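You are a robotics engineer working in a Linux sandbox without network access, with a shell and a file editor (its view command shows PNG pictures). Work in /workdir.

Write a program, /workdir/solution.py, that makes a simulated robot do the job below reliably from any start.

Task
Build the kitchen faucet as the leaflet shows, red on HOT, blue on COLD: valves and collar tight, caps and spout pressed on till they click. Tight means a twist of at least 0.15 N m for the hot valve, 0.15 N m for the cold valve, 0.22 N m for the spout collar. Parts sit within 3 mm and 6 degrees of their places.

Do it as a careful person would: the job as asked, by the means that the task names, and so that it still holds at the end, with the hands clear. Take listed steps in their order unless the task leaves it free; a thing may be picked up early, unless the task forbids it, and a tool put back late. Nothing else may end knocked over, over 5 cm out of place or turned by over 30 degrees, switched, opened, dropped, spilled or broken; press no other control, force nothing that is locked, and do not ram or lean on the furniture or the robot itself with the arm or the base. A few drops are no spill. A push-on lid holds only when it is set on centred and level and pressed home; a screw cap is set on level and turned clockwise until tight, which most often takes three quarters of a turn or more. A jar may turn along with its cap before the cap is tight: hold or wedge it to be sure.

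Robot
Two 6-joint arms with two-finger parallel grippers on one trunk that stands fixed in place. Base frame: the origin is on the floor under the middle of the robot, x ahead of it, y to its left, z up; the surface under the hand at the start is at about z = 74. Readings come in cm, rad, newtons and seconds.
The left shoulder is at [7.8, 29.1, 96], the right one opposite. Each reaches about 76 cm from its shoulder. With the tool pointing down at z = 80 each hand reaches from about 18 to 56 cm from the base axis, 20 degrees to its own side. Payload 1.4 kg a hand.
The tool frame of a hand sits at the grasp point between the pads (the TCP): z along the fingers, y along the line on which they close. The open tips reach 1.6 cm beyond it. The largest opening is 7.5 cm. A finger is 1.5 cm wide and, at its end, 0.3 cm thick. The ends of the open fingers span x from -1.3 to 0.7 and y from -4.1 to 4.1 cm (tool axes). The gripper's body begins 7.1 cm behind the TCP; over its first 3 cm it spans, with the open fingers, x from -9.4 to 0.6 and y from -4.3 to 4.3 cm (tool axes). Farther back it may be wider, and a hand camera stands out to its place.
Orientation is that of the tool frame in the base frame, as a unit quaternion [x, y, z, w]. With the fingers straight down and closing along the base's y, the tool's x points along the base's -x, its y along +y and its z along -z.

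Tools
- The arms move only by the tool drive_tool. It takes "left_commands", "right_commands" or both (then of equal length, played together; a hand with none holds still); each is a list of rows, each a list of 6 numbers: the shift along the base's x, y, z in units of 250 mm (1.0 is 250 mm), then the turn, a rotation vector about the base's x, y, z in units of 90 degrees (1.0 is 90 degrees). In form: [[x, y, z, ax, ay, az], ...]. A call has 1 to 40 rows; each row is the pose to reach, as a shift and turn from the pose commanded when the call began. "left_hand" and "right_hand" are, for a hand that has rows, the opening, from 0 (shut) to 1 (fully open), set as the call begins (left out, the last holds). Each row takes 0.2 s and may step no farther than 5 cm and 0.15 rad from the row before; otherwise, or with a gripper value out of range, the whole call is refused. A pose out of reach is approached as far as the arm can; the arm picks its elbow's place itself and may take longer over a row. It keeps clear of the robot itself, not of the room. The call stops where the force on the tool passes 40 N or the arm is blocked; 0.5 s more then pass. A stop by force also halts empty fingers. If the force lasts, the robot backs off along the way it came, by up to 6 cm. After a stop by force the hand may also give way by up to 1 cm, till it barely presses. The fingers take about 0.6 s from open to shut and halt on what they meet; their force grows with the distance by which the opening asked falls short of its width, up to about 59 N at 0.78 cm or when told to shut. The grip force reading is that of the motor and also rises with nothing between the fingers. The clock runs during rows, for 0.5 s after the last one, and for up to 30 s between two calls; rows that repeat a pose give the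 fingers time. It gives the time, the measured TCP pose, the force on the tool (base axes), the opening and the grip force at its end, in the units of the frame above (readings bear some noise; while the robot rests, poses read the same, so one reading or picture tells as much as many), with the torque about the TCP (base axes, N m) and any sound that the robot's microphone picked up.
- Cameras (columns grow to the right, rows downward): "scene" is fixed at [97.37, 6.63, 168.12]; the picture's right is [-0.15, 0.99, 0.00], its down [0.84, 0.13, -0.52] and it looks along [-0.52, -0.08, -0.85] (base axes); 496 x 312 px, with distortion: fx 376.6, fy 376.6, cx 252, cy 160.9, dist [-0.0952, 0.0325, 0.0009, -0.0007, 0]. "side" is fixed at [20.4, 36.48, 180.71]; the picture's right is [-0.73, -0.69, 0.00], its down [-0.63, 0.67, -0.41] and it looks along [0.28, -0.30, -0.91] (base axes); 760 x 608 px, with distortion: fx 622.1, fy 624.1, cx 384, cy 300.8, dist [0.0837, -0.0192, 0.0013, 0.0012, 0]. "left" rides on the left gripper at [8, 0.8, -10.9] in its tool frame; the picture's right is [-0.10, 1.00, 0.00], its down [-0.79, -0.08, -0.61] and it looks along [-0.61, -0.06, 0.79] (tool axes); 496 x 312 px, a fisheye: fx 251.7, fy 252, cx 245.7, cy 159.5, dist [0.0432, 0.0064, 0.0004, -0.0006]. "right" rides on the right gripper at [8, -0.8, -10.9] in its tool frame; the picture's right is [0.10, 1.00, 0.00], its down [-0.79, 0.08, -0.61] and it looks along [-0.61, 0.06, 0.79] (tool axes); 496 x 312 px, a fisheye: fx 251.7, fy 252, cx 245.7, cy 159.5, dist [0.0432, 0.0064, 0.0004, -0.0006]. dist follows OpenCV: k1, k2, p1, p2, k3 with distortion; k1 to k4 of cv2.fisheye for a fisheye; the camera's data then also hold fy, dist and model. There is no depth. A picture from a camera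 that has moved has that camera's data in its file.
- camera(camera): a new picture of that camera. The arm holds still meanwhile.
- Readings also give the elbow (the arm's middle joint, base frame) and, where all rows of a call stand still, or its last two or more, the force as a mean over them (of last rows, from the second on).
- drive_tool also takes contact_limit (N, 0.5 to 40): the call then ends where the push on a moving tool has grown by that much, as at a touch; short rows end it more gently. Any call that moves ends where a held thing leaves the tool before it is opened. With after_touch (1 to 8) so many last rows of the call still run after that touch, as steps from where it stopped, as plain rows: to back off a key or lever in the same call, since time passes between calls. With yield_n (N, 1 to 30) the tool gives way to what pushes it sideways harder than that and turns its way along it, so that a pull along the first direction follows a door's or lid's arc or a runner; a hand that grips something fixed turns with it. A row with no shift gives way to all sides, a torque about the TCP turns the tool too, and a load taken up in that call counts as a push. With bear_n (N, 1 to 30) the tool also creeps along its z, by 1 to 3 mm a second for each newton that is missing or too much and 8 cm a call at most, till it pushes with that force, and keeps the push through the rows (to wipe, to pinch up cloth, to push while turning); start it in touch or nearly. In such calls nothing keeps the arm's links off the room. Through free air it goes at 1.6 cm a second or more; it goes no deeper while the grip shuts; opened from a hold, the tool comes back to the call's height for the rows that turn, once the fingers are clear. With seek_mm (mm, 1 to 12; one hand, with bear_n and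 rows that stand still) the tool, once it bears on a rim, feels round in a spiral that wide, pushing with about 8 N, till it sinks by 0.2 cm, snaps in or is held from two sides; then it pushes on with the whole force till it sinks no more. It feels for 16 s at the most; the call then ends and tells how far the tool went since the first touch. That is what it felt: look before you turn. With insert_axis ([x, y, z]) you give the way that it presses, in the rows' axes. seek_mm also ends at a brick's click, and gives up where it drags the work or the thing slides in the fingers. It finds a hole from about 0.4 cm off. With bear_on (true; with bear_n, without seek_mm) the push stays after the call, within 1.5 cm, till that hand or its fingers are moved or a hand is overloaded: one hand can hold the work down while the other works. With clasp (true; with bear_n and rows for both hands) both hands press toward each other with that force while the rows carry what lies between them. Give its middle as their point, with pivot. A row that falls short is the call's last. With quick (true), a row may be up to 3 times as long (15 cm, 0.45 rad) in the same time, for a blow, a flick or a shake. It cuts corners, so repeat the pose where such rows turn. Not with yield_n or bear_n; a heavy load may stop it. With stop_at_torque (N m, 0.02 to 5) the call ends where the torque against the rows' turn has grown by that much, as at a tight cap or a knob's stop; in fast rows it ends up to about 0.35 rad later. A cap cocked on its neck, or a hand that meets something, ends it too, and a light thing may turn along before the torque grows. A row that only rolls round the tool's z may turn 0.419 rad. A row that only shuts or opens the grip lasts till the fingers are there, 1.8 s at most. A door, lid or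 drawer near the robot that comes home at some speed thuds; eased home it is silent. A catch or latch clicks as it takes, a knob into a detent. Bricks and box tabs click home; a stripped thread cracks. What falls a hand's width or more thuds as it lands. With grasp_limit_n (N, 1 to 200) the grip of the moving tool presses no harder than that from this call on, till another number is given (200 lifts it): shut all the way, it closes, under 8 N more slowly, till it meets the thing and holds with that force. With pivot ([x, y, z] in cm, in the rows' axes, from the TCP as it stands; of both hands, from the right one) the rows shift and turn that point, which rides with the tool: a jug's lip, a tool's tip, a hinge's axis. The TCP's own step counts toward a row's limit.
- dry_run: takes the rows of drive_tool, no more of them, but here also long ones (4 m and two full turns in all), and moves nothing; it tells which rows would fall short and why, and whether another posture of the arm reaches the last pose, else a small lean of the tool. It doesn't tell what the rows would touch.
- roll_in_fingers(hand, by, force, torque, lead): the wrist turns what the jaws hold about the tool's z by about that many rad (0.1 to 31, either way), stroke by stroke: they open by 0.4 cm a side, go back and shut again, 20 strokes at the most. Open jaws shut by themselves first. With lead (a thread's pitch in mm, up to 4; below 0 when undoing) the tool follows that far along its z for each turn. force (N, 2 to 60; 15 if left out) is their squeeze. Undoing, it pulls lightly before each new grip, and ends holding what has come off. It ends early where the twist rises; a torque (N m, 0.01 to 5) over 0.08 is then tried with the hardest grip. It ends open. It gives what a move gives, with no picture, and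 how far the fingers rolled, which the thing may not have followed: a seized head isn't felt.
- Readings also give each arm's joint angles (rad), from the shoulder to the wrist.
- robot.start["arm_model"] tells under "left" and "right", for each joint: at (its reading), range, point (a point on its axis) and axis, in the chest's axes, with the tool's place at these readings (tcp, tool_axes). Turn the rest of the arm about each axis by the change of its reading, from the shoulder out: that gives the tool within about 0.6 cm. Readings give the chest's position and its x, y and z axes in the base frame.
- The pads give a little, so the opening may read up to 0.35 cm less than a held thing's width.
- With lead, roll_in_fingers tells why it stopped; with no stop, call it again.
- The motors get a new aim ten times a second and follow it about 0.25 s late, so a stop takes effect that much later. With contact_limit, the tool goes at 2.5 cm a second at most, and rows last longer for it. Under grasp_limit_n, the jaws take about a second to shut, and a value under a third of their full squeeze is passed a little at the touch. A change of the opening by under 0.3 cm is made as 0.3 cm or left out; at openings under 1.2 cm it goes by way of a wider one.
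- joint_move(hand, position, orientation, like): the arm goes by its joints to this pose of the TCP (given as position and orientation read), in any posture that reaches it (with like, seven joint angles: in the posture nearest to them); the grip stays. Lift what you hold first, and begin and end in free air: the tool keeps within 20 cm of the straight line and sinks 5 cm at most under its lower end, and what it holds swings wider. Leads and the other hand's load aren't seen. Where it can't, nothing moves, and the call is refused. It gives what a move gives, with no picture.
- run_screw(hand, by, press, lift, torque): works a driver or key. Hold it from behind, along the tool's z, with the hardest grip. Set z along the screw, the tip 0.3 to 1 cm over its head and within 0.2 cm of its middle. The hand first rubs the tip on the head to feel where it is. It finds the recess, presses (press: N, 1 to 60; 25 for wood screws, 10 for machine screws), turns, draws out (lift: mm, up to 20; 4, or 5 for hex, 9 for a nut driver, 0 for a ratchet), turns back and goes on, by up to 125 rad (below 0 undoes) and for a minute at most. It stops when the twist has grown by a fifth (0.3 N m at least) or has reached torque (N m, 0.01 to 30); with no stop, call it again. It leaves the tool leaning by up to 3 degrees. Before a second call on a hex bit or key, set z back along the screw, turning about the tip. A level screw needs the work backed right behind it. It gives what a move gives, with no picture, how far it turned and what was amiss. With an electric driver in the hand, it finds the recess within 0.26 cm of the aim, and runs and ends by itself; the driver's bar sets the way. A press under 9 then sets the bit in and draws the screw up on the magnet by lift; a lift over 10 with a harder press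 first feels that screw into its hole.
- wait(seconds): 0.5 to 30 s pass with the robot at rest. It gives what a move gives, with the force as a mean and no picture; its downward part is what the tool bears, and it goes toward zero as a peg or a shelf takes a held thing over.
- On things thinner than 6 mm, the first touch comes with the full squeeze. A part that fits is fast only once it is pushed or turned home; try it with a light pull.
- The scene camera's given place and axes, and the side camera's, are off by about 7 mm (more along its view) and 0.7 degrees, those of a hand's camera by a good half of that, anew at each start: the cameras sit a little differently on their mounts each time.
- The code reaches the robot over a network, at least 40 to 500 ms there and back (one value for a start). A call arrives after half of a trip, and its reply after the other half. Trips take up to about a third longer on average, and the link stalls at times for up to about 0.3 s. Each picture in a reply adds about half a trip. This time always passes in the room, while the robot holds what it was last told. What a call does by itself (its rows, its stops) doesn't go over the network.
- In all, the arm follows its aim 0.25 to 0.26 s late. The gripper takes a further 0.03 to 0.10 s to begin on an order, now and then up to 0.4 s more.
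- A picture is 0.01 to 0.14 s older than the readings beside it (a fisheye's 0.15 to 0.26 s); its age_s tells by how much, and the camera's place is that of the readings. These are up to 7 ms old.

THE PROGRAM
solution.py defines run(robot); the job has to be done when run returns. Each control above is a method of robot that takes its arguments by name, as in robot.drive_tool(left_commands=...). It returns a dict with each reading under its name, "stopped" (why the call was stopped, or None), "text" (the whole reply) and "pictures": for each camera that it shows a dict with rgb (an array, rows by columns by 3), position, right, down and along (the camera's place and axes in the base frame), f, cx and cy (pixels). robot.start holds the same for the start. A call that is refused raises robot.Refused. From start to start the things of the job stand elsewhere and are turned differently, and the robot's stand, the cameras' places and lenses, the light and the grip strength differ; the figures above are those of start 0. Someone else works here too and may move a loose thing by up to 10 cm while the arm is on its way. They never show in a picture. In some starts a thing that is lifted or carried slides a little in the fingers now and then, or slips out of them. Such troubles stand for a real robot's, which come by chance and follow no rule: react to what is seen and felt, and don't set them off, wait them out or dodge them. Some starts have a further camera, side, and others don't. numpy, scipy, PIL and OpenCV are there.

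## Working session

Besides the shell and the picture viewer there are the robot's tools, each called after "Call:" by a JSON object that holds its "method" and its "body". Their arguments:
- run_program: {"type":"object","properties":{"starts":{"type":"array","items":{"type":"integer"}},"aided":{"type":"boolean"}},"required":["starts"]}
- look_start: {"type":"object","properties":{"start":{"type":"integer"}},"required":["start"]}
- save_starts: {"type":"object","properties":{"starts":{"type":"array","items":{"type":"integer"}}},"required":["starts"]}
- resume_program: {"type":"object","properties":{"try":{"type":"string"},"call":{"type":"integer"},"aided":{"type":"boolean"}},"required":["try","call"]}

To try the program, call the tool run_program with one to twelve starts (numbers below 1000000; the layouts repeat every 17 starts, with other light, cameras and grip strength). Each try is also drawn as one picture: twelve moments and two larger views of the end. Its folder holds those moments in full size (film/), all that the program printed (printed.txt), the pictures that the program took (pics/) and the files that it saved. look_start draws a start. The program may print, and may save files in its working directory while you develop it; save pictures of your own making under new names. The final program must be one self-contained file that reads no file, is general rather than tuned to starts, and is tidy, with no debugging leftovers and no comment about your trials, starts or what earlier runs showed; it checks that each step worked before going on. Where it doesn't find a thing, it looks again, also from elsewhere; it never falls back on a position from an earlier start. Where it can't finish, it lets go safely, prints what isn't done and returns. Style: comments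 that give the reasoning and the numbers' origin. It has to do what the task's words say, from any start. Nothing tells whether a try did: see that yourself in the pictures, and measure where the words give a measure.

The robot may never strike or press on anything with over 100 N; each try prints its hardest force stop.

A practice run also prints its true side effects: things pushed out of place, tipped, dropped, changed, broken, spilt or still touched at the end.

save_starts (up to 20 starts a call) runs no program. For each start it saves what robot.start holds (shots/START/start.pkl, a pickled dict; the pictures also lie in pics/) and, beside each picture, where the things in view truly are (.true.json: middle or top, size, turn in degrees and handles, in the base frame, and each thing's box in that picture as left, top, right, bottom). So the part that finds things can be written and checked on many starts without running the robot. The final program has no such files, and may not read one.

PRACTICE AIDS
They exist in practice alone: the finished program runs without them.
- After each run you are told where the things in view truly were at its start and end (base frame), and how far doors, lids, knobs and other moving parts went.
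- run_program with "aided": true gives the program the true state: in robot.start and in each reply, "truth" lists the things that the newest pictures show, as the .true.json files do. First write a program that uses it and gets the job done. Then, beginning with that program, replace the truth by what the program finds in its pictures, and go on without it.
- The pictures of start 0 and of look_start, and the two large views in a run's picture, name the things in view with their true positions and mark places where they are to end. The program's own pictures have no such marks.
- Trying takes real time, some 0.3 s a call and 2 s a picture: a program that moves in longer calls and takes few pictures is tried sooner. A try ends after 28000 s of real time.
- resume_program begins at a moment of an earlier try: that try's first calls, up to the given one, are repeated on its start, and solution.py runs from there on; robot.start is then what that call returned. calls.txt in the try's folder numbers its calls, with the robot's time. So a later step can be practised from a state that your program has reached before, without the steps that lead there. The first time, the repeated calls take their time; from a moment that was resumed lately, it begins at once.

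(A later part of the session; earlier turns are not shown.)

```bash
cd /workdir && cat src/10_geo.py src/20_arm.py src/30_plan.py
```

```text
import copy
import math

import cv2
import numpy as np
from scipy import ndimage
from scipy.optimize import least_squares
from scipy.spatial.transform import Rotation

TABLE = 74.0
UP = np.array([0.0, 0.0, 1.0])
X, Y, Z = 0, 1, 2


# ------------------------------------------------------------------ poses
# A pose is a 4 x 4 matrix. Most helpers also take stacks of them.

def unit(v):
    v = np.asarray(v, float)
    return v / (np.linalg.norm(v, axis=-1, keepdims=True) + 1e-12)


def shift(x=0.0, y=0.0, z=0.0):
    x, y, z = np.broadcast_arrays(x, y, z)
    T = np.tile(np.eye(4), x.shape + (1, 1))
    T[..., 0, 3], T[..., 1, 3], T[..., 2, 3] = x, y, z
    return T


def spin(axis, angle):
    angle = np.asarray(angle, float)
    T = np.tile(np.eye(4), angle.shape + (1, 1))
    i, j = (axis + 1) % 3, (axis + 2) % 3
    T[..., i, i] = T[..., j, j] = np.cos(angle)
    T[..., j, i], T[..., i, j] = np.sin(angle), -np.sin(angle)
    return T


def frame(position, rotvec=(0.0, 0.0, 0.0)):
    T = shift(*position)
    T[:3, :3] = cv2.Rodrigues(np.array(rotvec, float))[0]
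    return T


def place_of(T):
    return T[..., :3, 3]


def rotvec_between(A, B):
    """The turn, about the base's axes, that takes pose A to pose B."""
    return Rotation.from_matrix(B[..., :3, :3] @ np.swapaxes(A[..., :3, :3], -1, -2)).as_rotvec()


def inverse(T):
    return np.linalg.inv(T)


def carry(T, points):
    """Points given in frame T, in the frame that T is given in."""
    return np.asarray(points, float) @ np.swapaxes(T[..., :3, :3], -1, -2) + (
        T[:3, 3] if T.ndim == 2 else T[..., None, :3, 3])


def moved(T, step, rotvec=(0.0, 0.0, 0.0)):
    """Pose T shifted along, and turned in place about, the base's axes."""
    return frame(place_of(T) + step, rotvec) @ shift(*-place_of(T)) @ T


def raised(T, height):
    return shift(z=height) @ T


def wrap(angle, period=2 * math.pi):
    return (angle + period / 2) % period - period / 2


def heading(v):
    return math.atan2(v[1], v[0])


def distance(a, b):
    return float(np.linalg.norm(np.asarray(a, float) - b))


DOWN = np.diag([-1.0, 1.0, -1.0, 1.0])


def pointing(azimuth, tilt):
    """Tool with its fingers down, leaning by tilt toward azimuth, camera on the other side."""
    return spin(Z, azimuth) @ spin(Y, -np.asarray(tilt, float)) @ DOWN


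# ------------------------------------------------------------------ arm geometry
# Lengths and ranges are those of robot.start["arm_model"], without its dummy joint.

SIDES = {"left": 1.0, "right": -1.0}
JOINT_RANGE = np.array([[-2.583, 3.019], [-1.536, 2.059], [0.035, 3.054],
                        [-1.536, 1.536], [0.035, 3.107], [-2.059, 2.059]])
UPPER_ARM, FOREARM, FOREARM_BEND = 26.4, math.hypot(24.5, 6.0), math.atan2(6.0, 24.5)
WRIST_LINK = 7.4
WRIST_TO_TCP = np.array([4.4, 0.0, 16.63])


def arm_base(side):
    return np.array([6.0, 30.0 * side, 96.0])


def wrist_link(side, q):
    """Frame of the link between the wrist's pitch and yaw joints, at the yaw joint."""
    q = np.moveaxis(np.asarray(q, float), -1, 0)
    return (shift(*arm_base(side)) @ spin(Z, -side * q[0]) @ shift(2.0) @ spin(Y, q[1])
            @ shift(z=UPPER_ARM) @ spin(Y, q[2] - math.pi / 2) @ shift(24.5, 0.0, 6.0)
            @ spin(Y, q[3] - math.pi / 2) @ shift(z=-WRIST_LINK))


def forward(side, q):
    q = np.asarray(q, float)
    return (wrist_link(side, q) @ spin(X, side * (q[..., 4] - math.pi / 2))
            @ spin(Z, side * q[..., 5]) @ DOWN @ shift(*WRIST_TO_TCP))


def solve_joints(side, T):
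    """Elbow-up joint angles for tool pose T, and how many cm the arm could still stretch."""
    wrist = place_of(T) - T[..., :3, :3] @ WRIST_TO_TCP - arm_base(side)
    azimuth = np.arctan2(wrist[..., 1], wrist[..., 0])
    hand = spin(Z, -azimuth) @ T @ DOWN
    yaw = -np.arcsin(np.clip(hand[..., 1, 2], -1, 1))
    pitch = np.arctan2(hand[..., 0, 2], hand[..., 2, 2])
    rest = spin(X, -yaw) @ spin(Y, -pitch) @ hand
    roll = np.arctan2(rest[..., 1, 0], rest[..., 0, 0])
    out = np.hypot(wrist[..., 0], wrist[..., 1]) - 2.0 + WRIST_LINK * np.sin(pitch)
    up = wrist[..., 2] + WRIST_LINK * np.cos(pitch)
    span = np.hypot(out, up)
    bend = np.arccos(np.clip((span ** 2 - UPPER_ARM ** 2 - FOREARM ** 2) / (2 * UPPER_ARM * FOREARM), -1, 1))
    shoulder = np.arctan2(out, up) - np.arctan2(FOREARM * np.sin(bend), UPPER_ARM + FOREARM * np.cos(bend))
    elbow = bend + FOREARM_BEND
    q = np.stack([-side * azimuth, shoulder, elbow, pitch - shoulder - elbow + math.pi,
                  side * yaw + math.pi / 2, side * roll], -1)
    return q, UPPER_ARM + FOREARM - span


def joint_room(side, T):
    """How far (rad) pose T is from the arm's limits; 10 cm of stretch count as one rad."""
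    q, stretch = solve_joints(side, T)
    return np.minimum(np.minimum(q - JOINT_RANGE[:, 0], JOINT_RANGE[:, 1] - q).min(-1), stretch / 10)


# ------------------------------------------------------------------ moving an arm

FULL_OPENING = 7.5
# Set-up errors of an arm, as one vector: joint zero offsets (degrees), sag of the joints
# under the arm's weight (degrees at full lever), shift (cm) and turn (degrees) of its camera.
OFFSETS, SAG, CAMERA_SHIFT, CAMERA_TURN = slice(0, 6), slice(6, 10), slice(10, 13), slice(13, 16)
ERROR_SPREAD = np.r_[[1.5] * 6, [0.4] * 4, 0.25, 0.25, 0.45, [0.4] * 3]


def joint_errors(q, errors):
    """True minus read joint angles."""
    upper = q[..., 1]
    fore = upper + q[..., 2] - math.pi / 2
    hand = fore + q[..., 3] - math.pi / 2
    # Horizontal levers (cm) of the three links, weighted by the mass that each joint bears.
    r1, r2, r3 = UPPER_ARM * np.sin(upper), 24.5 * np.cos(fore) + 6 * np.sin(fore), -12 * np.sin(hand)
    load = np.stack([(r1 + 0.7 * r2 + 0.3 * r3) / 30, (r2 + 0.5 * r3) / 25, r3 / 12,
                     np.cos(q[..., 4]) * np.cos(hand)], -1)
    degrees = errors[OFFSETS] + np.zeros_like(q)
    degrees[..., 1:5] += errors[SAG] * load
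    return np.radians(degrees)


class Rig:
    """Makes the robot's calls and keeps its latest readings."""

    def __init__(self, robot):
        self.robot, self.readings = robot, robot.start

    def call(self, name, **arguments):
        reply = getattr(self.robot, name)(**arguments)
        if "clock" in reply:
            self.readings = reply
        return reply


class Arm:
    """One arm. Its methods take and give true poses; the readings' errors are dealt with here."""

    def __init__(self, rig, name):
        self.rig, self.name, self.side = rig, name, SIDES[name]
        self.errors, self.fingertips = np.zeros(len(ERROR_SPREAD)), None
        self.aim = self.read_pose()          # the pose last commanded, as the robot reckons it
        self.opening = self.width
        camera = rig.robot.start["pictures"][name]
        axes = np.array([camera["right"], camera["down"], camera["along"]], float).T
        self.given_mount = inverse(self.aim) @ frame(camera["position"], Rotation.from_matrix(axes).as_rotvec())

    def reading(self, what):
        return self.rig.readings[f"{self.name}_{what}"]

    def read_pose(self):
        return frame(self.reading("position"), Rotation.from_quat(self.reading("orientation")).as_rotvec())

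    def to_true(self, T):
        q = solve_joints(self.side, T)[0]
        return forward(self.side, q + joint_errors(q, self.errors))

    def to_read(self, T):
        q = solve_joints(self.side, T)[0]
        return forward(self.side, q - joint_errors(q, self.errors))

    @property
    def pose(self):
        return self.to_true(self.read_pose())

    @property
    def mount(self):
        """The camera's pose in the tool frame."""
        return self.given_mount @ frame(self.errors[CAMERA_SHIFT], np.radians(self.errors[CAMERA_TURN]))

    @property
    def width(self):
        return self.reading("gripper_width")

    def room(self, T):
        """joint_room for true poses; the limits apply to the read angles."""
        q, stretch = solve_joints(self.side, T)
        q = q - joint_errors(q, self.errors)
        inside = np.minimum(q - JOINT_RANGE[:, 0], JOINT_RANGE[:, 1] - q).min(-1)
        return np.minimum(inside, stretch / 10)

    def rows(self, poses):
        steps = (place_of(poses) - place_of(self.aim)) / 25
        return np.c_[steps, rotvec_between(self.aim, poses) / (math.pi / 2)].tolist()

    def send(self, poses, opening=None, **how):
        """One drive_tool call through these read poses. Tells whether it got to the last."""
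        how[f"{self.name}_commands"] = self.rows(poses)
        if opening is not None:
            self.opening = min(opening, FULL_OPENING)
            how[f"{self.name}_hand"] = self.opening / FULL_OPENING
        reply = self.rig.call("drive_tool", **how)
        arrived = not reply["stopped"] and "out of reach" not in reply["text"]
        # After a stop or a call that feels its way, the robot goes on from where it is.
        self.aim = poses[-1] if arrived and "bear_n" not in how else self.read_pose()
        return arrived

    def drive(self, goals, step=3.0, turn=0.12, rest=0, **how):
        """Go through the true poses in straight lines, by step cm and turn rad a row at most."""
        poses, last = [], self.aim
        for goal in self.to_read(np.reshape(goals, (-1, 4, 4))):
            way, about = place_of(goal) - place_of(last), rotvec_between(last, goal)
            count = max(1, math.ceil(max(np.linalg.norm(way) / step, np.linalg.norm(about) / turn)))
            poses += [moved(last, way * k / count, about * k / count) for k in range(1, count + 1)]
            last = goal
        poses = np.array(poses + [last] * rest)
        while len(poses):
            # A row's turn is counted from the call's start, so keep that under half a turn.
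            too_far = np.linalg.norm(rotvec_between(self.aim, poses[:40]), axis=1) > 2.8
            count = int(np.argmax(too_far)) if too_far.any() else 40
            if not self.send(poses[:count], **how):
                return False
            poses = poses[count:]
        return True

    def hold_still(self, rows, **how):
        return self.send(np.tile(self.aim, (rows, 1, 1)), **how)

    def nudge(self, way, about=(0.0, 0.0, 0.0), **how):
        """Move from the commanded pose, so that the joints' lag is kept as it is."""
        return self.drive(moved(self.to_true(self.aim), way, about), **how)

    def settle(self, goal, within=0.07):
        """The soft joints stop a millimetre or more off their aim: take that out."""
        for _ in range(4):
            way, about = place_of(goal) - place_of(self.pose), rotvec_between(self.pose, goal)
            if np.linalg.norm(way) < within and np.linalg.norm(about) < 0.012:
                break
            self.nudge(0.8 * way, 0.8 * about)


# ------------------------------------------------------------------ keeping clear

class Solid:
    """A box, or a cylinder round its z, given by the pose of its middle and its half sizes."""

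    def __init__(self, pose, half, is_round=False):
        self.pose, self.half, self.is_round = pose, np.array(half, float), is_round

    def gap(self, points):
        local = np.abs((points - place_of(self.pose)) @ self.pose[:3, :3])
        if self.is_round:
            local[..., 0], local[..., 1] = np.hypot(local[..., 0], local[..., 1]), 0.0
        beyond = local - self.half
        return np.linalg.norm(np.maximum(beyond, 0), axis=-1) + np.minimum(beyond.max(-1), 0)

    def contains(self, points):
        return self.gap(points) < -0.05

    def edges(self, eye, spacing):
        return np.zeros((0, 12))


def block(pose, half_x, half_y, low, high):
    return Solid(pose @ shift(z=(low + high) / 2), (half_x, half_y, (high - low) / 2))


def drum(pose, radius, low, high):
    return Solid(pose @ shift(z=(low + high) / 2), (radius, radius, (high - low) / 2), True)


# The shelf that the arms stand on, and their shoulders, as the fixed cameras show them.
PLATFORM = block(shift(3.5), 11.8, 44.0, 80.2, 86.1)
SHOULDERS = [drum(shift(6.0, 30.0 * side), 6.0, 86.0, 104.0) for side in SIDES.values()]

# A finger is a triangular plate, as the hand's own camera shows it. Rows: tool z, x of its far
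# edge, and how far its inner and its outer face lie beyond the pad (cm).
FINGER = np.array([[1.57, -0.41, 0.0, 0.27], [0.6, -1.26, 0.0, 0.45], [-0.45, -2.23, 0.04, 0.65],
                   [-1.2, -2.93, 0.09, 0.79], [-2.7, -4.33, 0.2, 1.44], [-4.5, -7.5, 0.3, 2.22],
                   [-5.3, -10.0, 0.3, 2.42], [-6.2, -10.0, 0.3, 2.43]])
FINGER_NEAR_EDGE = 0.67
TIP = FINGER[0, 0]


def hand_shape(side, opening):
    """The gripper as points with radii, in its tool frame."""
    balls = []
    for z, far, _, thick in FINGER:
        across = np.linspace(far, FINGER_NEAR_EDGE, 2 + int(-far / 1.6))
        for sign in (-1, 1):
            balls += [(x, sign * (opening / 2 + thick), z, 0) for x in across]
            balls += [(x, sign * opening / 2, z, 0) for x in across[[0, -1]]]
    balls += [(x, y, -8.3, 1.3) for x in np.linspace(-8.4, -0.6, 5) for y in (-3.1, -1, 1, 3.1)]
    balls += [(-4.4, 0, z, 3.0) for z in (-11, -14, -17, -20)]
    balls += [(x, 0.4 * side, -12, 0.6) for x in (0, 2, 4, 6)] + [(8.7, 0.8 * side, -11.8, 1.7)]
    balls = np.array(balls, float)
    return balls[:, :3], balls[:, 3]


WRIST_BALLS = np.array([[3.0, 0, 0, 3.4], [6.0, 0, 0, 3.4], [4.0, 0, 4.0, 3.4], [0, 0, 7.4, 4.5]])


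def gaps(arm, poses, opening, solids, load=None):
    """Least distance of hand, wrist and load (tool-frame balls) to each solid, for each pose.

    Two more columns give it for the platform and, the fingertips left out, for the table."""
    points, radii = hand_shape(arm.side, opening)
    if load is not None:
        points, radii = np.r_[points, load[:, :3]], np.r_[radii, load[:, 3]]
    tips = np.r_[points[:, 2] > -0.6, [False] * len(WRIST_BALLS)]
    wrist = wrist_link(arm.side, solve_joints(arm.side, poses)[0])
    cloud = np.concatenate([carry(poses, points), carry(wrist, WRIST_BALLS[:, :3])], 1)
    radii = np.r_[radii, WRIST_BALLS[:, 3]]
    middles = carry(poses, [[-2.0, 0.0, -9.0]])[:, 0]
    result = np.full((len(poses), len(solids) + 2), 9.0)
    for k, solid in enumerate(solids + [PLATFORM]):
        near = solid.gap(middles) < 24
        if near.any():
            result[near, k] = (solid.gap(cloud[near]) - radii).min(1)
    result[:, -1] = (cloud[..., 2] - radii - TABLE)[:, ~tips].min(1)
    return result


def strain(arm, poses, opening, solids, load=None):
    """What speaks against each pose: 0 if roomy, some units if tight, infinite if out of reach."""
    poses = np.asarray(poses)
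    flat = poses.reshape(-1, 4, 4)
    room = arm.room(flat)
    cost = np.full(len(flat), np.inf)
    able = room > 0.04
    if able.any():
        gap = gaps(arm, flat[able], opening, solids + SHOULDERS, load)
        gap[:, -2] -= 1.5       # the robot itself refuses to come within 2 to 3 cm of its platform
        cost[able] = ((np.maximum(1.2 - gap, 0) ** 2).sum(1) + 20 * np.maximum(0.3 - gap, 0).sum(1)
                      + 10 * np.maximum(0.3 - room[able], 0) ** 2)
    return cost.reshape(poses.shape[:-2])


def route(arm, start, goal, solids, load=None):
    """Poses from start to goal: up, across by the joints and down, as low as is clear."""
    def joints_at(T, height):
        q = solve_joints(arm.side, raised(T, max(0.0, height - T[2, 3])))[0]
        return np.clip(q, JOINT_RANGE[:, 0] + 0.06, JOINT_RANGE[:, 1] - 0.06)

    ends = solve_joints(arm.side, np.array([start, goal]))[0]
    best = None
    for height in (0, 86, 90, 94, 98, 103, 108, 114):
        corners = [ends[0], joints_at(start, height), joints_at(goal, height), ends[1]]
        legs = [np.linspace(a, b, 2 + int(np.abs(b - a).max() / 0.06))[1:] for a, b in zip(corners, corners[1:])]
        poses = forward(arm.side, np.concatenate(legs))
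        gap = gaps(arm, poses, arm.opening, solids + SHOULDERS, load)
        gap[:, -2] -= 1.5
        gap = np.minimum(gap.min(1), poses[:, 2, 3] - TABLE - 3)
        # The ends may be tight; the need for room grows with the distance from them.
        from_ends = np.minimum(*[np.linalg.norm(place_of(poses) - place_of(T), axis=1)
                                 + 10 * np.linalg.norm(rotvec_between(T, poses), axis=1) for T in (start, goal)])
        lack = np.maximum(np.minimum(0.5 + 0.3 * from_ends, 2.5) - gap, 0).max()
        if best is None or lack < best[0] - 0.1:
            best = lack, poses
        if lack < 0.1:
            break
    return thinned(start, best[1])


def thinned(start, poses):
    """Leave out poses while the steps stay under 3 cm and 0.12 rad, the rows' usual size."""
    kept, last = [], start
    for pose, following in zip(poses, poses[1:]):
        if distance(place_of(last), place_of(following)) > 3 or np.linalg.norm(rotvec_between(last, following)) > 0.12:
            kept.append(pose)
            last = pose
    return np.array(kept + [poses[-1]])
```

```bash
cd /workdir && cat src/40_see.py src/45_fit.py
```

```text
# ------------------------------------------------------------------ pictures

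CAMERA_PITCH = math.radians(37.6)    # the hand cameras look this far off the fingers' direction
TOP, WOOD, BRASS, RED, BLUE, BLACK, PALE = range(7)     # materials; PALE is chrome, paper or wall


def ramp(x, low, high):
    return np.clip((x - low) / (high - low), 0, 1)


def sample(image, pixels):
    """The image's values at these pixels; 0 outside of it."""
    shape = pixels.shape[:-1] + image.shape[2:]
    if not pixels.size:
        return np.zeros(shape, np.float32)
    grid = pixels.astype(np.float32).reshape(-1, pixels.shape[-2], 2)
    return cv2.remap(image, grid[..., 0], grid[..., 1], cv2.INTER_LINEAR).reshape(shape)


class Picture:
    """A picture of a hand camera, with where that camera was."""

    def __init__(self, arm, data):
        self.arm, self.opening, self.read_tool = arm, arm.width, arm.read_pose()
        self.rgb = np.asarray(data["rgb"])
        self.smooth = cv2.GaussianBlur(self.rgb.astype(np.float32), (0, 0), 0.6)
        self.focal, self.middle = np.array([data["f"], data["fy"]]), np.array([data["cx"], data["cy"]])
        self.lens = np.asarray(data["dist"], float)
        self.reckon()
        self.materials = self.sort_colours()

    def reckon(self):
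        """Work out the camera's pose from the arm's readings; play is how good that is (cm)."""
        self.put(self.arm.to_true(self.read_tool) @ self.arm.mount, 0.12)
        self.free, self.plain = self.hand_masks()

    def put(self, pose, play):
        self.pose, self.play, self.tool = pose, play, pose @ inverse(self.arm.mount)
        self.own_hand = [Fingers(self.opening, self.tool)]

    def project(self, points):
        """Pixels of points, by OpenCV's fisheye model."""
        local = (points - place_of(self.pose)) @ self.pose[:3, :3]
        off_axis = np.hypot(local[..., 0], local[..., 1]) + 1e-9
        angle = np.arctan2(off_axis, local[..., 2])
        bent = angle * np.polyval(np.r_[self.lens[::-1], 1.0], np.minimum(angle, 1.4) ** 2)
        return self.middle + self.focal * local[..., :2] * (bent / off_axis)[..., None]

    def hand_masks(self):
        """Two masks: 0 where the hand's own fingers and body are, and 0 where their edges are."""
        free, plain = np.ones((2,) + self.rgb.shape[:2], np.float32)
        body = [(FINGER_NEAR_EDGE, y, -6.0) for y in np.linspace(-7, 7, 8)] + [(6, 7, -9), (6, -7, -9)]
        outlines = [np.round(self.project(carry(self.tool, piece))).astype(np.int32)
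                    for piece in [body] + Fingers(self.opening).outlines]
        for outline in outlines:
            cv2.fillPoly(free, [outline], 0.0)
        cv2.polylines(cv2.fillPoly(plain, outlines[:1], 0.0), outlines, False, 0.0)
        return [cv2.erode(mask, np.ones((size, size)), borderValue=0) for mask, size in ((free, 5), (plain, 3))]

    def sort_colours(self):
        """How much each pixel looks like each material.

        Ratios of the colour channels don't change in shadows, and taken against those of the
        blue table they don't change with the camera's colour cast either."""
        logs = np.log(self.smooth + 4)
        warm = logs[..., 0] - logs[..., 2]
        green = logs[..., 1] - (logs[..., 0] + logs[..., 2]) / 2
        light = logs.mean(2)
        seen = self.free > 0
        table = seen & (warm < np.percentile(warm[seen], 3) + 0.15)
        warm, green, light = (c - np.median(c[table]) for c in (warm, green, light))
        coloured = ramp(warm, 0.5, 0.9)
        brass = ramp(green, 0.1, 0.25) * coloured
        red = ramp(-green, 0.2, 0.45) * ramp(warm, 0.3, 0.7)
        blue = ramp(-warm, 0.25, 0.55)
        black = ramp(-light, 0.6, 1.1) * (1 - np.maximum(coloured, blue))
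        top = (1 - ramp(np.abs(warm), 0.1, 0.25)) * (1 - black) * (1 - ramp(light, 0.35, 0.6))
        wood = coloured * (1 - np.maximum(brass, red))
        pale = ramp(1 - top - black - blue - cv2.dilate(coloured, np.ones((3, 3))), 0, 1) * ramp(light, -0.5, -0.1)
        return np.dstack([top, wood, brass, red, blue, black, pale]).astype(np.float32)


def viewpoint(arm, target, azimuth, slant, away):
    """Tool poses whose camera sees target from that side, slant off the vertical and away cm off.

    The target comes into the picture's upper part, which the fingers leave free."""
    tool = pointing(azimuth, slant - CAMERA_PITCH + 0.38)
    camera = target - away * pointing(azimuth, slant)[..., :3, 2]
    return shift(*np.moveaxis(camera - place_of(tool @ arm.mount), -1, 0)) @ tool


# ------------------------------------------------------------------ fitting shapes to pictures

BORE, MIRROR = 7, 8      # two more: the dark inside of a hole, and chrome that shows the table when upright
# Typical colours, of which only the differences count. An edge of chrome may go either way.
TINTS = np.array([[85, 105, 112], [150, 115, 65], [170, 125, 30], [150, 30, 35], [30, 50, 130],
                  [25, 25, 25]], float)


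def contrast(inner, outer):
    """The colour step to expect across an edge, as a unit vector; zero if any will do."""
    if BORE in (inner, outer) or BLACK in (inner, outer):
        return np.full(3, (outer in (BORE, BLACK)) - float(inner in (BORE, BLACK))) / math.sqrt(3)
    if max(inner, outer) >= PALE:
        return np.zeros(3)
    step = TINTS[inner] - TINTS[outer]
    return unit(step - step.mean())


def edge_rows(points, along, outward, cue):
    return np.hstack(np.broadcast_arrays(points, along, outward, cue))


def carried_edges(pose, rows):
    return np.c_[carry(pose, rows[:, :3]), rows[:, 3:6] @ pose[:3, :3].T, rows[:, 6:9] @ pose[:3, :3].T, rows[:, 9:]]


class Lathe:
    """A piece that is round about its z. Its outline runs from the foot outward, up and inward;
    each corner (radius, height, material) names the material up to the next. The first and
    the last corner make no rim."""

    def __init__(self, outline, pose=np.eye(4)):
        self.pose = pose
        self.corners, self.materials = np.array([c[:2] for c in outline], float), [c[2] for c in outline[:-1]]
        steps = np.diff(self.corners, axis=0)
        self.normals = unit(np.c_[steps[:, 1], -steps[:, 0]])
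        self.low = self.corners[:, 1].min() - 0.1
        closed = np.r_[self.corners, [(self.corners[:, 0].min(), z) for z in self.corners[[-1, 0], 1]]]
        cells = np.round((closed - [0, self.low]) / 0.04).astype(np.int32)
        section = np.zeros(cells.max(0)[::-1] + 3, np.uint8)
        self.section = cv2.erode(cv2.fillPoly(section, [cells], 1), np.ones((3, 3))) > 0

    def contains(self, points):
        local = (points - place_of(self.pose)) @ self.pose[:3, :3]
        row = np.clip((local[..., 2] - self.low) / 0.04 + 0.5, 0, self.section.shape[0] - 1)
        column = np.minimum(np.hypot(local[..., 0], local[..., 1]) / 0.04 + 0.5, self.section.shape[1] - 1)
        return self.section[row.astype(int), column.astype(int)]

    def material_at(self, points):
        """The material of the outline's outermost band at each point's height."""
        height = ((points - place_of(self.pose)) @ self.pose[:3, 2])[:, None]
        (r, low), high = self.corners[:-1].T, self.corners[1:, 1]
        return np.array(self.materials)[(r * (height >= low) * (height < high)).argmax(1)]

    def edges(self, eye, spacing):
        """Rows of point, direction, outward side and colour step, for the edges that face the eye."""
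        eye = (eye - place_of(self.pose)) @ self.pose[:3, :3]
        rows = [np.zeros((0, 12))]
        for k, (r, z) in enumerate(self.corners[:-1]):
            normal, material = self.normals[k], self.materials[k]
            # The two lines along which the band after this corner is seen edge-on.
            cosine = (r - normal[1] * (eye[2] - z) / (normal[0] + 1e-9)) / (math.hypot(*eye[:2]) + 1e-9)
            if normal[0] > 0.05 and abs(cosine) < 0.98 and material != BORE:
                dr, dz = self.corners[k + 1] - self.corners[k]
                count = round(math.hypot(dr, dz) / spacing)
                share = (np.arange(count)[:, None] + 0.5) / max(count, 1)
                for angle in heading(eye) + math.acos(cosine) * np.array([-1, 1]):
                    out = np.array([math.cos(angle), math.sin(angle), 0])
                    rows.append(edge_rows((r + share * dr) * out + (z + share * dz) * UP, dr * out + dz * UP,
                                          normal[0] * out + normal[1] * UP, contrast(material, TOP)))
            if k > 0 and r > 0:
                angle = np.linspace(0, 2 * math.pi, max(6, round(2 * math.pi * r / spacing)), endpoint=False)
                out = np.c_[np.cos(angle), np.sin(angle), 0 * angle]
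                points, along = r * out + z * UP, np.cross(UP, out)
                before, after = (n[0] * out + n[1] * UP for n in self.normals[k - 1:k + 1])
                below, above = (((eye - points) * n).sum(1) > 0 for n in (before, after))
                earlier = self.materials[k - 1]
                behind = BORE if BORE in (earlier, material) else TOP
                onward = np.cross(after, along)
                for seen, outward, cue in ((below & above, onward, contrast(earlier, material)),
                                           (below & ~above, after, contrast(earlier, behind)),
                                           (above & ~below, before, contrast(material, behind))):
                    rows.append(edge_rows(points, along, outward, cue)[seen])
        return carried_edges(self.pose, np.concatenate(rows))


class Prism:
    """An upright piece with flat sides; its corners are given anticlockwise."""

    def __init__(self, corners, low, high, material):
        self.corners, self.low, self.high, self.material = np.c_[corners, np.zeros(len(corners))], low, high, material
        self.sides = np.roll(self.corners, -1, 0) - self.corners
        self.normals = unit(np.cross(self.sides, UP))

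    def contains(self, points):
        inside = (points @ self.normals.T < (self.corners * self.normals).sum(1) - 0.05).all(-1)
        return inside & (points[..., 2] > self.low + 0.05) & (points[..., 2] < self.high - 0.05)

    def material_at(self, points):
        return np.full(len(points), self.material)

    def edges(self, eye, spacing):
        rows = []
        for k, (corner, side, normal) in enumerate(zip(self.corners, self.sides, self.normals)):
            low, high = corner + self.low * UP, corner + self.high * UP
            for start, way, other in ((low, side, -UP), (high, side, UP), (low, high - low, self.normals[k - 1])):
                facing = int((eye - start) @ normal > 0) + int((eye - start) @ other > 0)
                count = round(np.linalg.norm(way) / spacing / 1.5)
                if facing and count:
                    points = start + (np.arange(count)[:, None] + 0.5) / count * way
                    rows.append(edge_rows(points, way, normal + other, contrast(self.material, TOP) * (facing == 1)))
        return np.concatenate(rows)


class Bend:
    """A chrome tube bent to half a circle, which stands over its middle in the x-z plane."""

    def __init__(self, middle, radius, thickness):
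        self.middle, self.radius, self.thickness = np.array(middle, float), radius, thickness

    def contains(self, points):
        x, y, z = np.moveaxis(points - self.middle, -1, 0)
        return (z > 0) & (np.hypot(np.hypot(x, z) - self.radius, y) < self.thickness - 0.05)

    def material_at(self, points):
        return np.full(len(points), PALE)

    def edges(self, eye, spacing):
        angle = np.linspace(0, math.pi, round(math.pi * self.radius / spacing))
        out = np.c_[np.cos(angle), 0 * angle, np.sin(angle)]
        core, along = self.middle + self.radius * out, np.cross(out, [0, 1, 0])
        aside = unit(np.cross(along, eye - core))
        toward = np.cross(aside, along)
        lean = self.thickness / ((eye - core) * toward).sum(1, keepdims=True)
        sides = [sign * aside * np.sqrt(np.maximum(1 - lean ** 2, 0)) + lean * toward for sign in (-1, 1)]
        return np.concatenate([edge_rows(core + self.thickness * side, along, side, np.zeros(3)) for side in sides])


class Fingers:
    """A hand's two fingers at this opening, with the body behind them."""

    def __init__(self, opening, pose=np.eye(4)):
        self.opening, self.pose = opening, pose
        z, far, inner, outer = FINGER.T
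        outline = np.r_[np.c_[far, inner, z][::-1], np.c_[0 * z + FINGER_NEAR_EDGE, outer, z]]
        self.outlines = [(outline + [0, opening / 2, 0]) * [1, sign, 1] for sign in (1, -1)]

    def contains(self, points):
        x, y, z = np.moveaxis((points - place_of(self.pose)) @ self.pose[:3, :3], -1, 0)
        far, inner, outer = (np.interp(-z, -FINGER[:, 0], column) for column in FINGER.T[1:])
        inner = np.where(z > FINGER[-1, 0], inner + 0.05, -FULL_OPENING)
        return ((z < TIP - 0.05) & (z > -22) & (x > far + 0.05) & (x < FINGER_NEAR_EDGE - 0.05)
                & (np.abs(y) > inner + self.opening / 2) & (np.abs(y) < self.opening / 2 + outer - 0.05))

    def edges(self, eye, spacing):
        """Their outline as the hand's own camera sees it."""
        rows = []
        for sign, outline in zip((1, -1), self.outlines):
            for start, end in zip(outline[3:], outline[4:]):
                count = math.ceil(distance(start, end) / spacing)
                points = start + (np.arange(count)[:, None] + 0.5) / count * (end - start)
                rows.append(edge_rows(points, end - start, sign * np.cross(eye - start, end - start), contrast(BLACK, TOP)))
        return np.concatenate(rows)


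def hidden(eye, points, pieces):
    """Which points have one of the pieces between them and the eye."""
    reach = np.linalg.norm(eye - points, axis=-1)[..., None, None]
    steps = np.minimum(np.geomspace(0.15, 30, 36)[:, None], reach)
    along = points[..., None, :] + steps * unit(eye - points)[..., None, :]
    return np.any([piece.contains(along).any(-1) for piece in pieces], axis=0) & (len(pieces) > 0)


def edges_near(picture, pieces, pose, pivot, width, others):
    """For the shape's visible edges: how far across each the picture's three best edges lie
    (pixels, within width), how clear they are (0 to 1), and how they move with the pivot."""
    eye = place_of(picture.pose)
    local_eye = carry(inverse(pose), eye)
    spacing = 3.0 * distance(eye, place_of(pivot)) / picture.focal[0]
    rows = np.concatenate([piece.edges(local_eye, spacing) for piece in pieces])
    points, cue = carry(pose, rows[:, :3]), rows[:, 9:]
    pixels = picture.project(points)
    seen = sample(picture.plain, pixels) > 0.99
    seen[seen] = ~(hidden(local_eye, rows[seen, :3], pieces) | hidden(eye, points[seen], list(others) + picture.own_hand))
    if not seen.any():
        return np.zeros((0, 3)), np.zeros((0, 3)), np.zeros((0, 6))
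    rows, points, cue, pixels = rows[seen], points[seen], cue[seen], pixels[seen]
    slope = (picture.project(points[:, None] + 0.01 * np.eye(3)) - pixels[:, None]) / 0.01
    along = unit(np.einsum("ni,nij->nj", rows[:, 3:6] @ pose[:3, :3].T, slope))
    across = along[:, ::-1] * [1, -1]
    pull = np.einsum("nij,nj->ni", slope, across)
    side = np.sign((pull * (rows[:, 6:9] @ pose[:3, :3].T)).sum(1))[:, None]
    across, pull = across * side, pull * side

    # Two lines of samples cross each edge: their sum shows steps across it, their difference
    # shows steps along it, which belong to something else.
    offsets = np.arange(-width - 1.5, width + 1.6, 0.5)
    line = pixels[:, None] + offsets[:, None] * across[:, None]
    one, two = (sample(picture.smooth, line + sign * along[:, None]) for sign in (-1, 1))
    level = (one + two)[:, 2:-2].mean(-1) / 2 + 20
    step, askew = ((one + two)[:, :-4] - (one + two)[:, 4:]) / 2, (one - two)[:, 2:-2]
    by_cue = cue.any(1)[:, None]
    step, askew = (np.where(by_cue, 1.5 * (v * cue[:, None]).sum(-1), np.linalg.norm(v, axis=-1)) for v in (step, askew))
    clear = np.maximum(step - np.abs(askew), 0) / level * (sample(picture.plain, line[:, 2:-2]) > 0.5)
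    before, peak, after = step[:, :-2], step[:, 1:-1], step[:, 2:]
    clear = np.where((peak > before) & (peak >= after), clear[:, 1:-1], 0)
    where = offsets[3:-3] + 0.25 * np.clip((before - after) / np.minimum(before - 2 * peak + after, -1e-6), -1, 1)
    best = np.argsort(-clear / (1 + (offsets[3:-3] / width) ** 2), axis=1)[:, :3]
    where, clear = np.take_along_axis(where, best, 1), np.take_along_axis(clear, best, 1)
    motion = np.c_[pull @ pivot[:3, :3], np.cross(points - place_of(pivot), pull) @ pivot[:3, :3]]
    return where, clear ** 2 / (clear ** 2 + 0.15 ** 2), motion


def offset(A, B):
    """Shift and turn from pose A to pose B, in A's axes."""
    return np.concatenate([place_of(B) - place_of(A), rotvec_between(A, B)], -1) @ np.kron(np.eye(2), A[:3, :3])


class Fit:
    """The pose at which a thing's edges lie best on those in a picture.

    The thing may be off by about spread: three shifts (cm) along and three turns (rad) about the
    axes of pivot. Afterwards, support is the share of its edges that were found, count how many
    were in view, and doubt the covariance of the pivot's pose."""

    def __init__(self, thing, picture, pivot, spread, others=()):
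        self.picture, self.pose, self.pivot, self.support, self.count = picture, thing.pose, pivot, 0.0, 0
        ray = (place_of(pivot) - place_of(picture.pose)) @ pivot[:3, :3]
        pixel = np.linalg.norm(ray) / picture.focal[0]
        wide = np.clip(2.5 * (spread[:3].max() + 2 * spread[3:5].max()) / pixel, 3, 14)
        # The first round starts from many poses, since any edge nearby can trap a single one.
        for width, tries, blurs in ((wide, 60, np.geomspace(wide / 3, 0.8, 7)), (4, 1, (1.5, 1, 0.8, 0.7)),
                                    (2.5, 1, (0.7, 0.6, 0.6))):
            where, clear, motion = edges_near(picture, thing.shape.pieces, self.pose, self.pivot, width, others)
            if len(where) < 8:
                self.support = 0.0
                return
            so_far = offset(pivot, self.pivot)
            moves = np.random.default_rng(0).normal(size=(tries, 6)) * spread * (np.arange(tries) > 0)[:, None]
            for blur in blurs:
                match = clear * np.exp(-0.5 * ((where - (moves @ motion.T)[..., None]) / blur) ** 2)
                aim, weight = where[np.arange(len(where)), match.argmax(-1)], 0.5 * match.max(-1) / blur ** 2
                sureness = (motion.T * weight[:, None]) @ motion
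                pull = (weight * aim) @ motion - so_far / spread ** 2
                moves = np.linalg.solve(sureness + np.diag(spread ** -2), pull[..., None])[..., 0]
            match = (clear * np.exp(-0.5 * ((where - (moves @ motion.T)[..., None]) / 0.8) ** 2)).max(-1)
            best = np.argmax(match.sum(1) - (((moves + so_far) / spread) ** 2).sum(1))
            self.pivot = self.pivot @ frame(moves[best, :3], moves[best, 3:])
            self.pose = self.pivot @ inverse(pivot) @ thing.pose
            self.support, self.count = match[best].mean(), len(where)
        # A third of a pixel of bias in the outline spoils the distance and lean of a small thing.
        bias = pixel / 3 / thing.shape.size
        self.doubt = np.linalg.inv(sureness[best] + 0.1 * np.eye(6)) + np.diag(np.repeat([picture.play, bias + 0.002], 3) ** 2)
        self.doubt[:3, :3] += np.outer(ray, ray) * bias ** 2


class Shape:
    """Pieces that belong together, with the middle and the radius of the whole."""

    def __init__(self, pieces, middle, size):
        self.pieces, self.middle, self.size = pieces, np.array(middle, float), size


class Thing:
    """A shape at some pose. It can serve as a piece of a larger shape."""

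    def __init__(self, shape, pose):
        self.shape, self.pose, self.fits = shape, pose, []
        self.support = self.rating = 0.0

    @property
    def middle(self):
        return carry(self.pose, self.shape.middle)

    def contains(self, points):
        inside = ((points - self.middle) ** 2).sum(-1) < (self.shape.size + 0.3) ** 2
        local = carry(inverse(self.pose), points[inside])
        inside[inside] = np.any([piece.contains(local) for piece in self.shape.pieces], axis=0)
        return inside

    def edges(self, eye, spacing):
        eye = carry(inverse(self.pose), eye)
        return carried_edges(self.pose, np.concatenate([piece.edges(eye, spacing) for piece in self.shape.pieces]))

    def fit(self, picture, shifts, turns, others=()):
        return Fit(self, picture, shift(*self.middle), spread_of(shifts, turns), others)

    def located(self, pictures, spread, others=(), pivot=None):
        """The thing at the pose that suits all pictures, each counted by what it is sure of."""
        pivot = shift(*self.middle) if pivot is None else pivot
        thing = self
        for leeway in (spread, np.minimum(spread, spread_of(0.15, 0.05))):
            fits = [Fit(thing, picture, thing.pose @ inverse(self.pose) @ pivot, leeway, others) for picture in pictures]
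            fits = [fit for fit in fits if fit.support > 0]
            total, pull = np.diag(spread ** -2), np.zeros(6)
            for fit in fits:
                weight = np.linalg.inv(fit.doubt) * (fit.support / max(f.support for f in fits)) ** 4
                total, pull = total + weight, pull + weight @ offset(pivot, fit.pivot)
            move = np.linalg.solve(total, pull)
            thing = Thing(self.shape, pivot @ frame(move[:3], move[3:]) @ inverse(pivot) @ self.pose)
        thing.fits = fits
        thing.support = sum(fit.support * fit.count for fit in fits) / (sum(fit.count for fit in fits) + 5)
        return thing


def spread_of(shifts, turns):
    return np.r_[np.broadcast_to(shifts, 3), np.broadcast_to(turns, 3)]


# ------------------------------------------------------------------ searching the table

CELL = 0.25


class Overview:
    """What the pictures show together at each place and height over a part of the table."""

    def __init__(self, pictures, low, high, cell=CELL, ground=None, trust=lambda eye, points: 1.0):
        """Heights count from ground(places) if that is given, else from the floor.
        trust(eye, points) tells how much a picture from there says about these points."""
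        self.pictures, self.trust, self.cell, self.layers = pictures, trust, cell, {}
        self.grid = np.stack(np.meshgrid(*[np.arange(a, b, cell) for a, b in zip(low, high)], indexing="ij"), -1)
        self.ground = ground(self.grid) if ground else np.zeros(self.grid.shape[:2])

    def layer(self, height):
        """Each material's share at this height, near pictures counting most; 0 where none shows it."""
        if height not in self.layers:
            points = np.dstack([self.grid, self.ground + height])
            total, weights = np.zeros(points.shape[:2] + (PALE + 1,), np.float32), np.full(points.shape[:2], 0.03)
            for picture in self.pictures:
                # Weights change slowly, so every fourth cell will do for them.
                eye, few = place_of(picture.pose), points[2::4, 2::4]
                coarse = (30 / np.linalg.norm(few - eye, axis=-1)) ** 3 * sample(np.ones_like(picture.free), picture.project(few))
                coarse[coarse <= 0.1] = 0
                coarse[coarse > 0.1] *= self.trust(eye, few[coarse > 0.1])
                weight = cv2.resize(coarse, points.shape[1::-1])
                seen = weight > 0.02
                pixels = np.full(points.shape[:2] + (2,), -9.0)
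                pixels[seen] = picture.project(points[seen])
                weight = (weight * sample(picture.free, pixels)).astype(np.float32)
                total += sample(picture.materials, pixels) * weight[..., None]
                weights += weight
            self.layers[height] = (total / weights[..., None]).astype(np.float32)
        return self.layers[height]

    def match(self, pattern, yaw):
        """Score of a pattern (rows of x, y, height, material, weight) laid on each place."""
        cells = np.round(pattern[:, :2] @ spin(Z, yaw)[:2, :2].T / self.cell).astype(int)
        reach, score = np.abs(cells).max(), 0
        for height, material in np.unique(pattern[:, 2:4], axis=0):
            mine = (pattern[:, 2] == height) & (pattern[:, 3] == material)
            kernel = np.zeros((2 * reach + 1,) * 2, np.float32)
            np.add.at(kernel, tuple((cells[mine] + reach).T), pattern[mine, 4])
            layer = np.ascontiguousarray(self.layer(height)[..., int(material)])
            score = score + cv2.filter2D(layer, -1, kernel, borderType=cv2.BORDER_CONSTANT)
        return score

    def best(self, pattern, yaws, allowed, least):
        """The pose on the floor of the pattern's best place, if it scores at least that."""
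        scores = np.where(allowed, [self.match(pattern, yaw) for yaw in yaws], -np.inf)
        k, i, j = np.unravel_index(scores.argmax(), scores.shape)
        return shift(*self.grid[i, j]) @ spin(Z, yaws[k]) if scores[k, i, j] >= least else None


def patch(half_x, half_y, height, material, weight, at=(0.0, 0.0), hole=(0.0, 0.0)):
    """Pattern rows for a rectangle, or a frame round a hole, whose weights add up to weight."""
    x, y = (v.ravel() for v in np.meshgrid(np.arange(-half_x, half_x + 0.01, CELL), np.arange(-half_y, half_y + 0.01, CELL)))
    kept = (np.abs(x) >= hole[0]) | (np.abs(y) >= hole[1])
    return np.stack(np.broadcast_arrays(x[kept] + at[0], y[kept] + at[1], height, material, weight / kept.sum()), -1)
```

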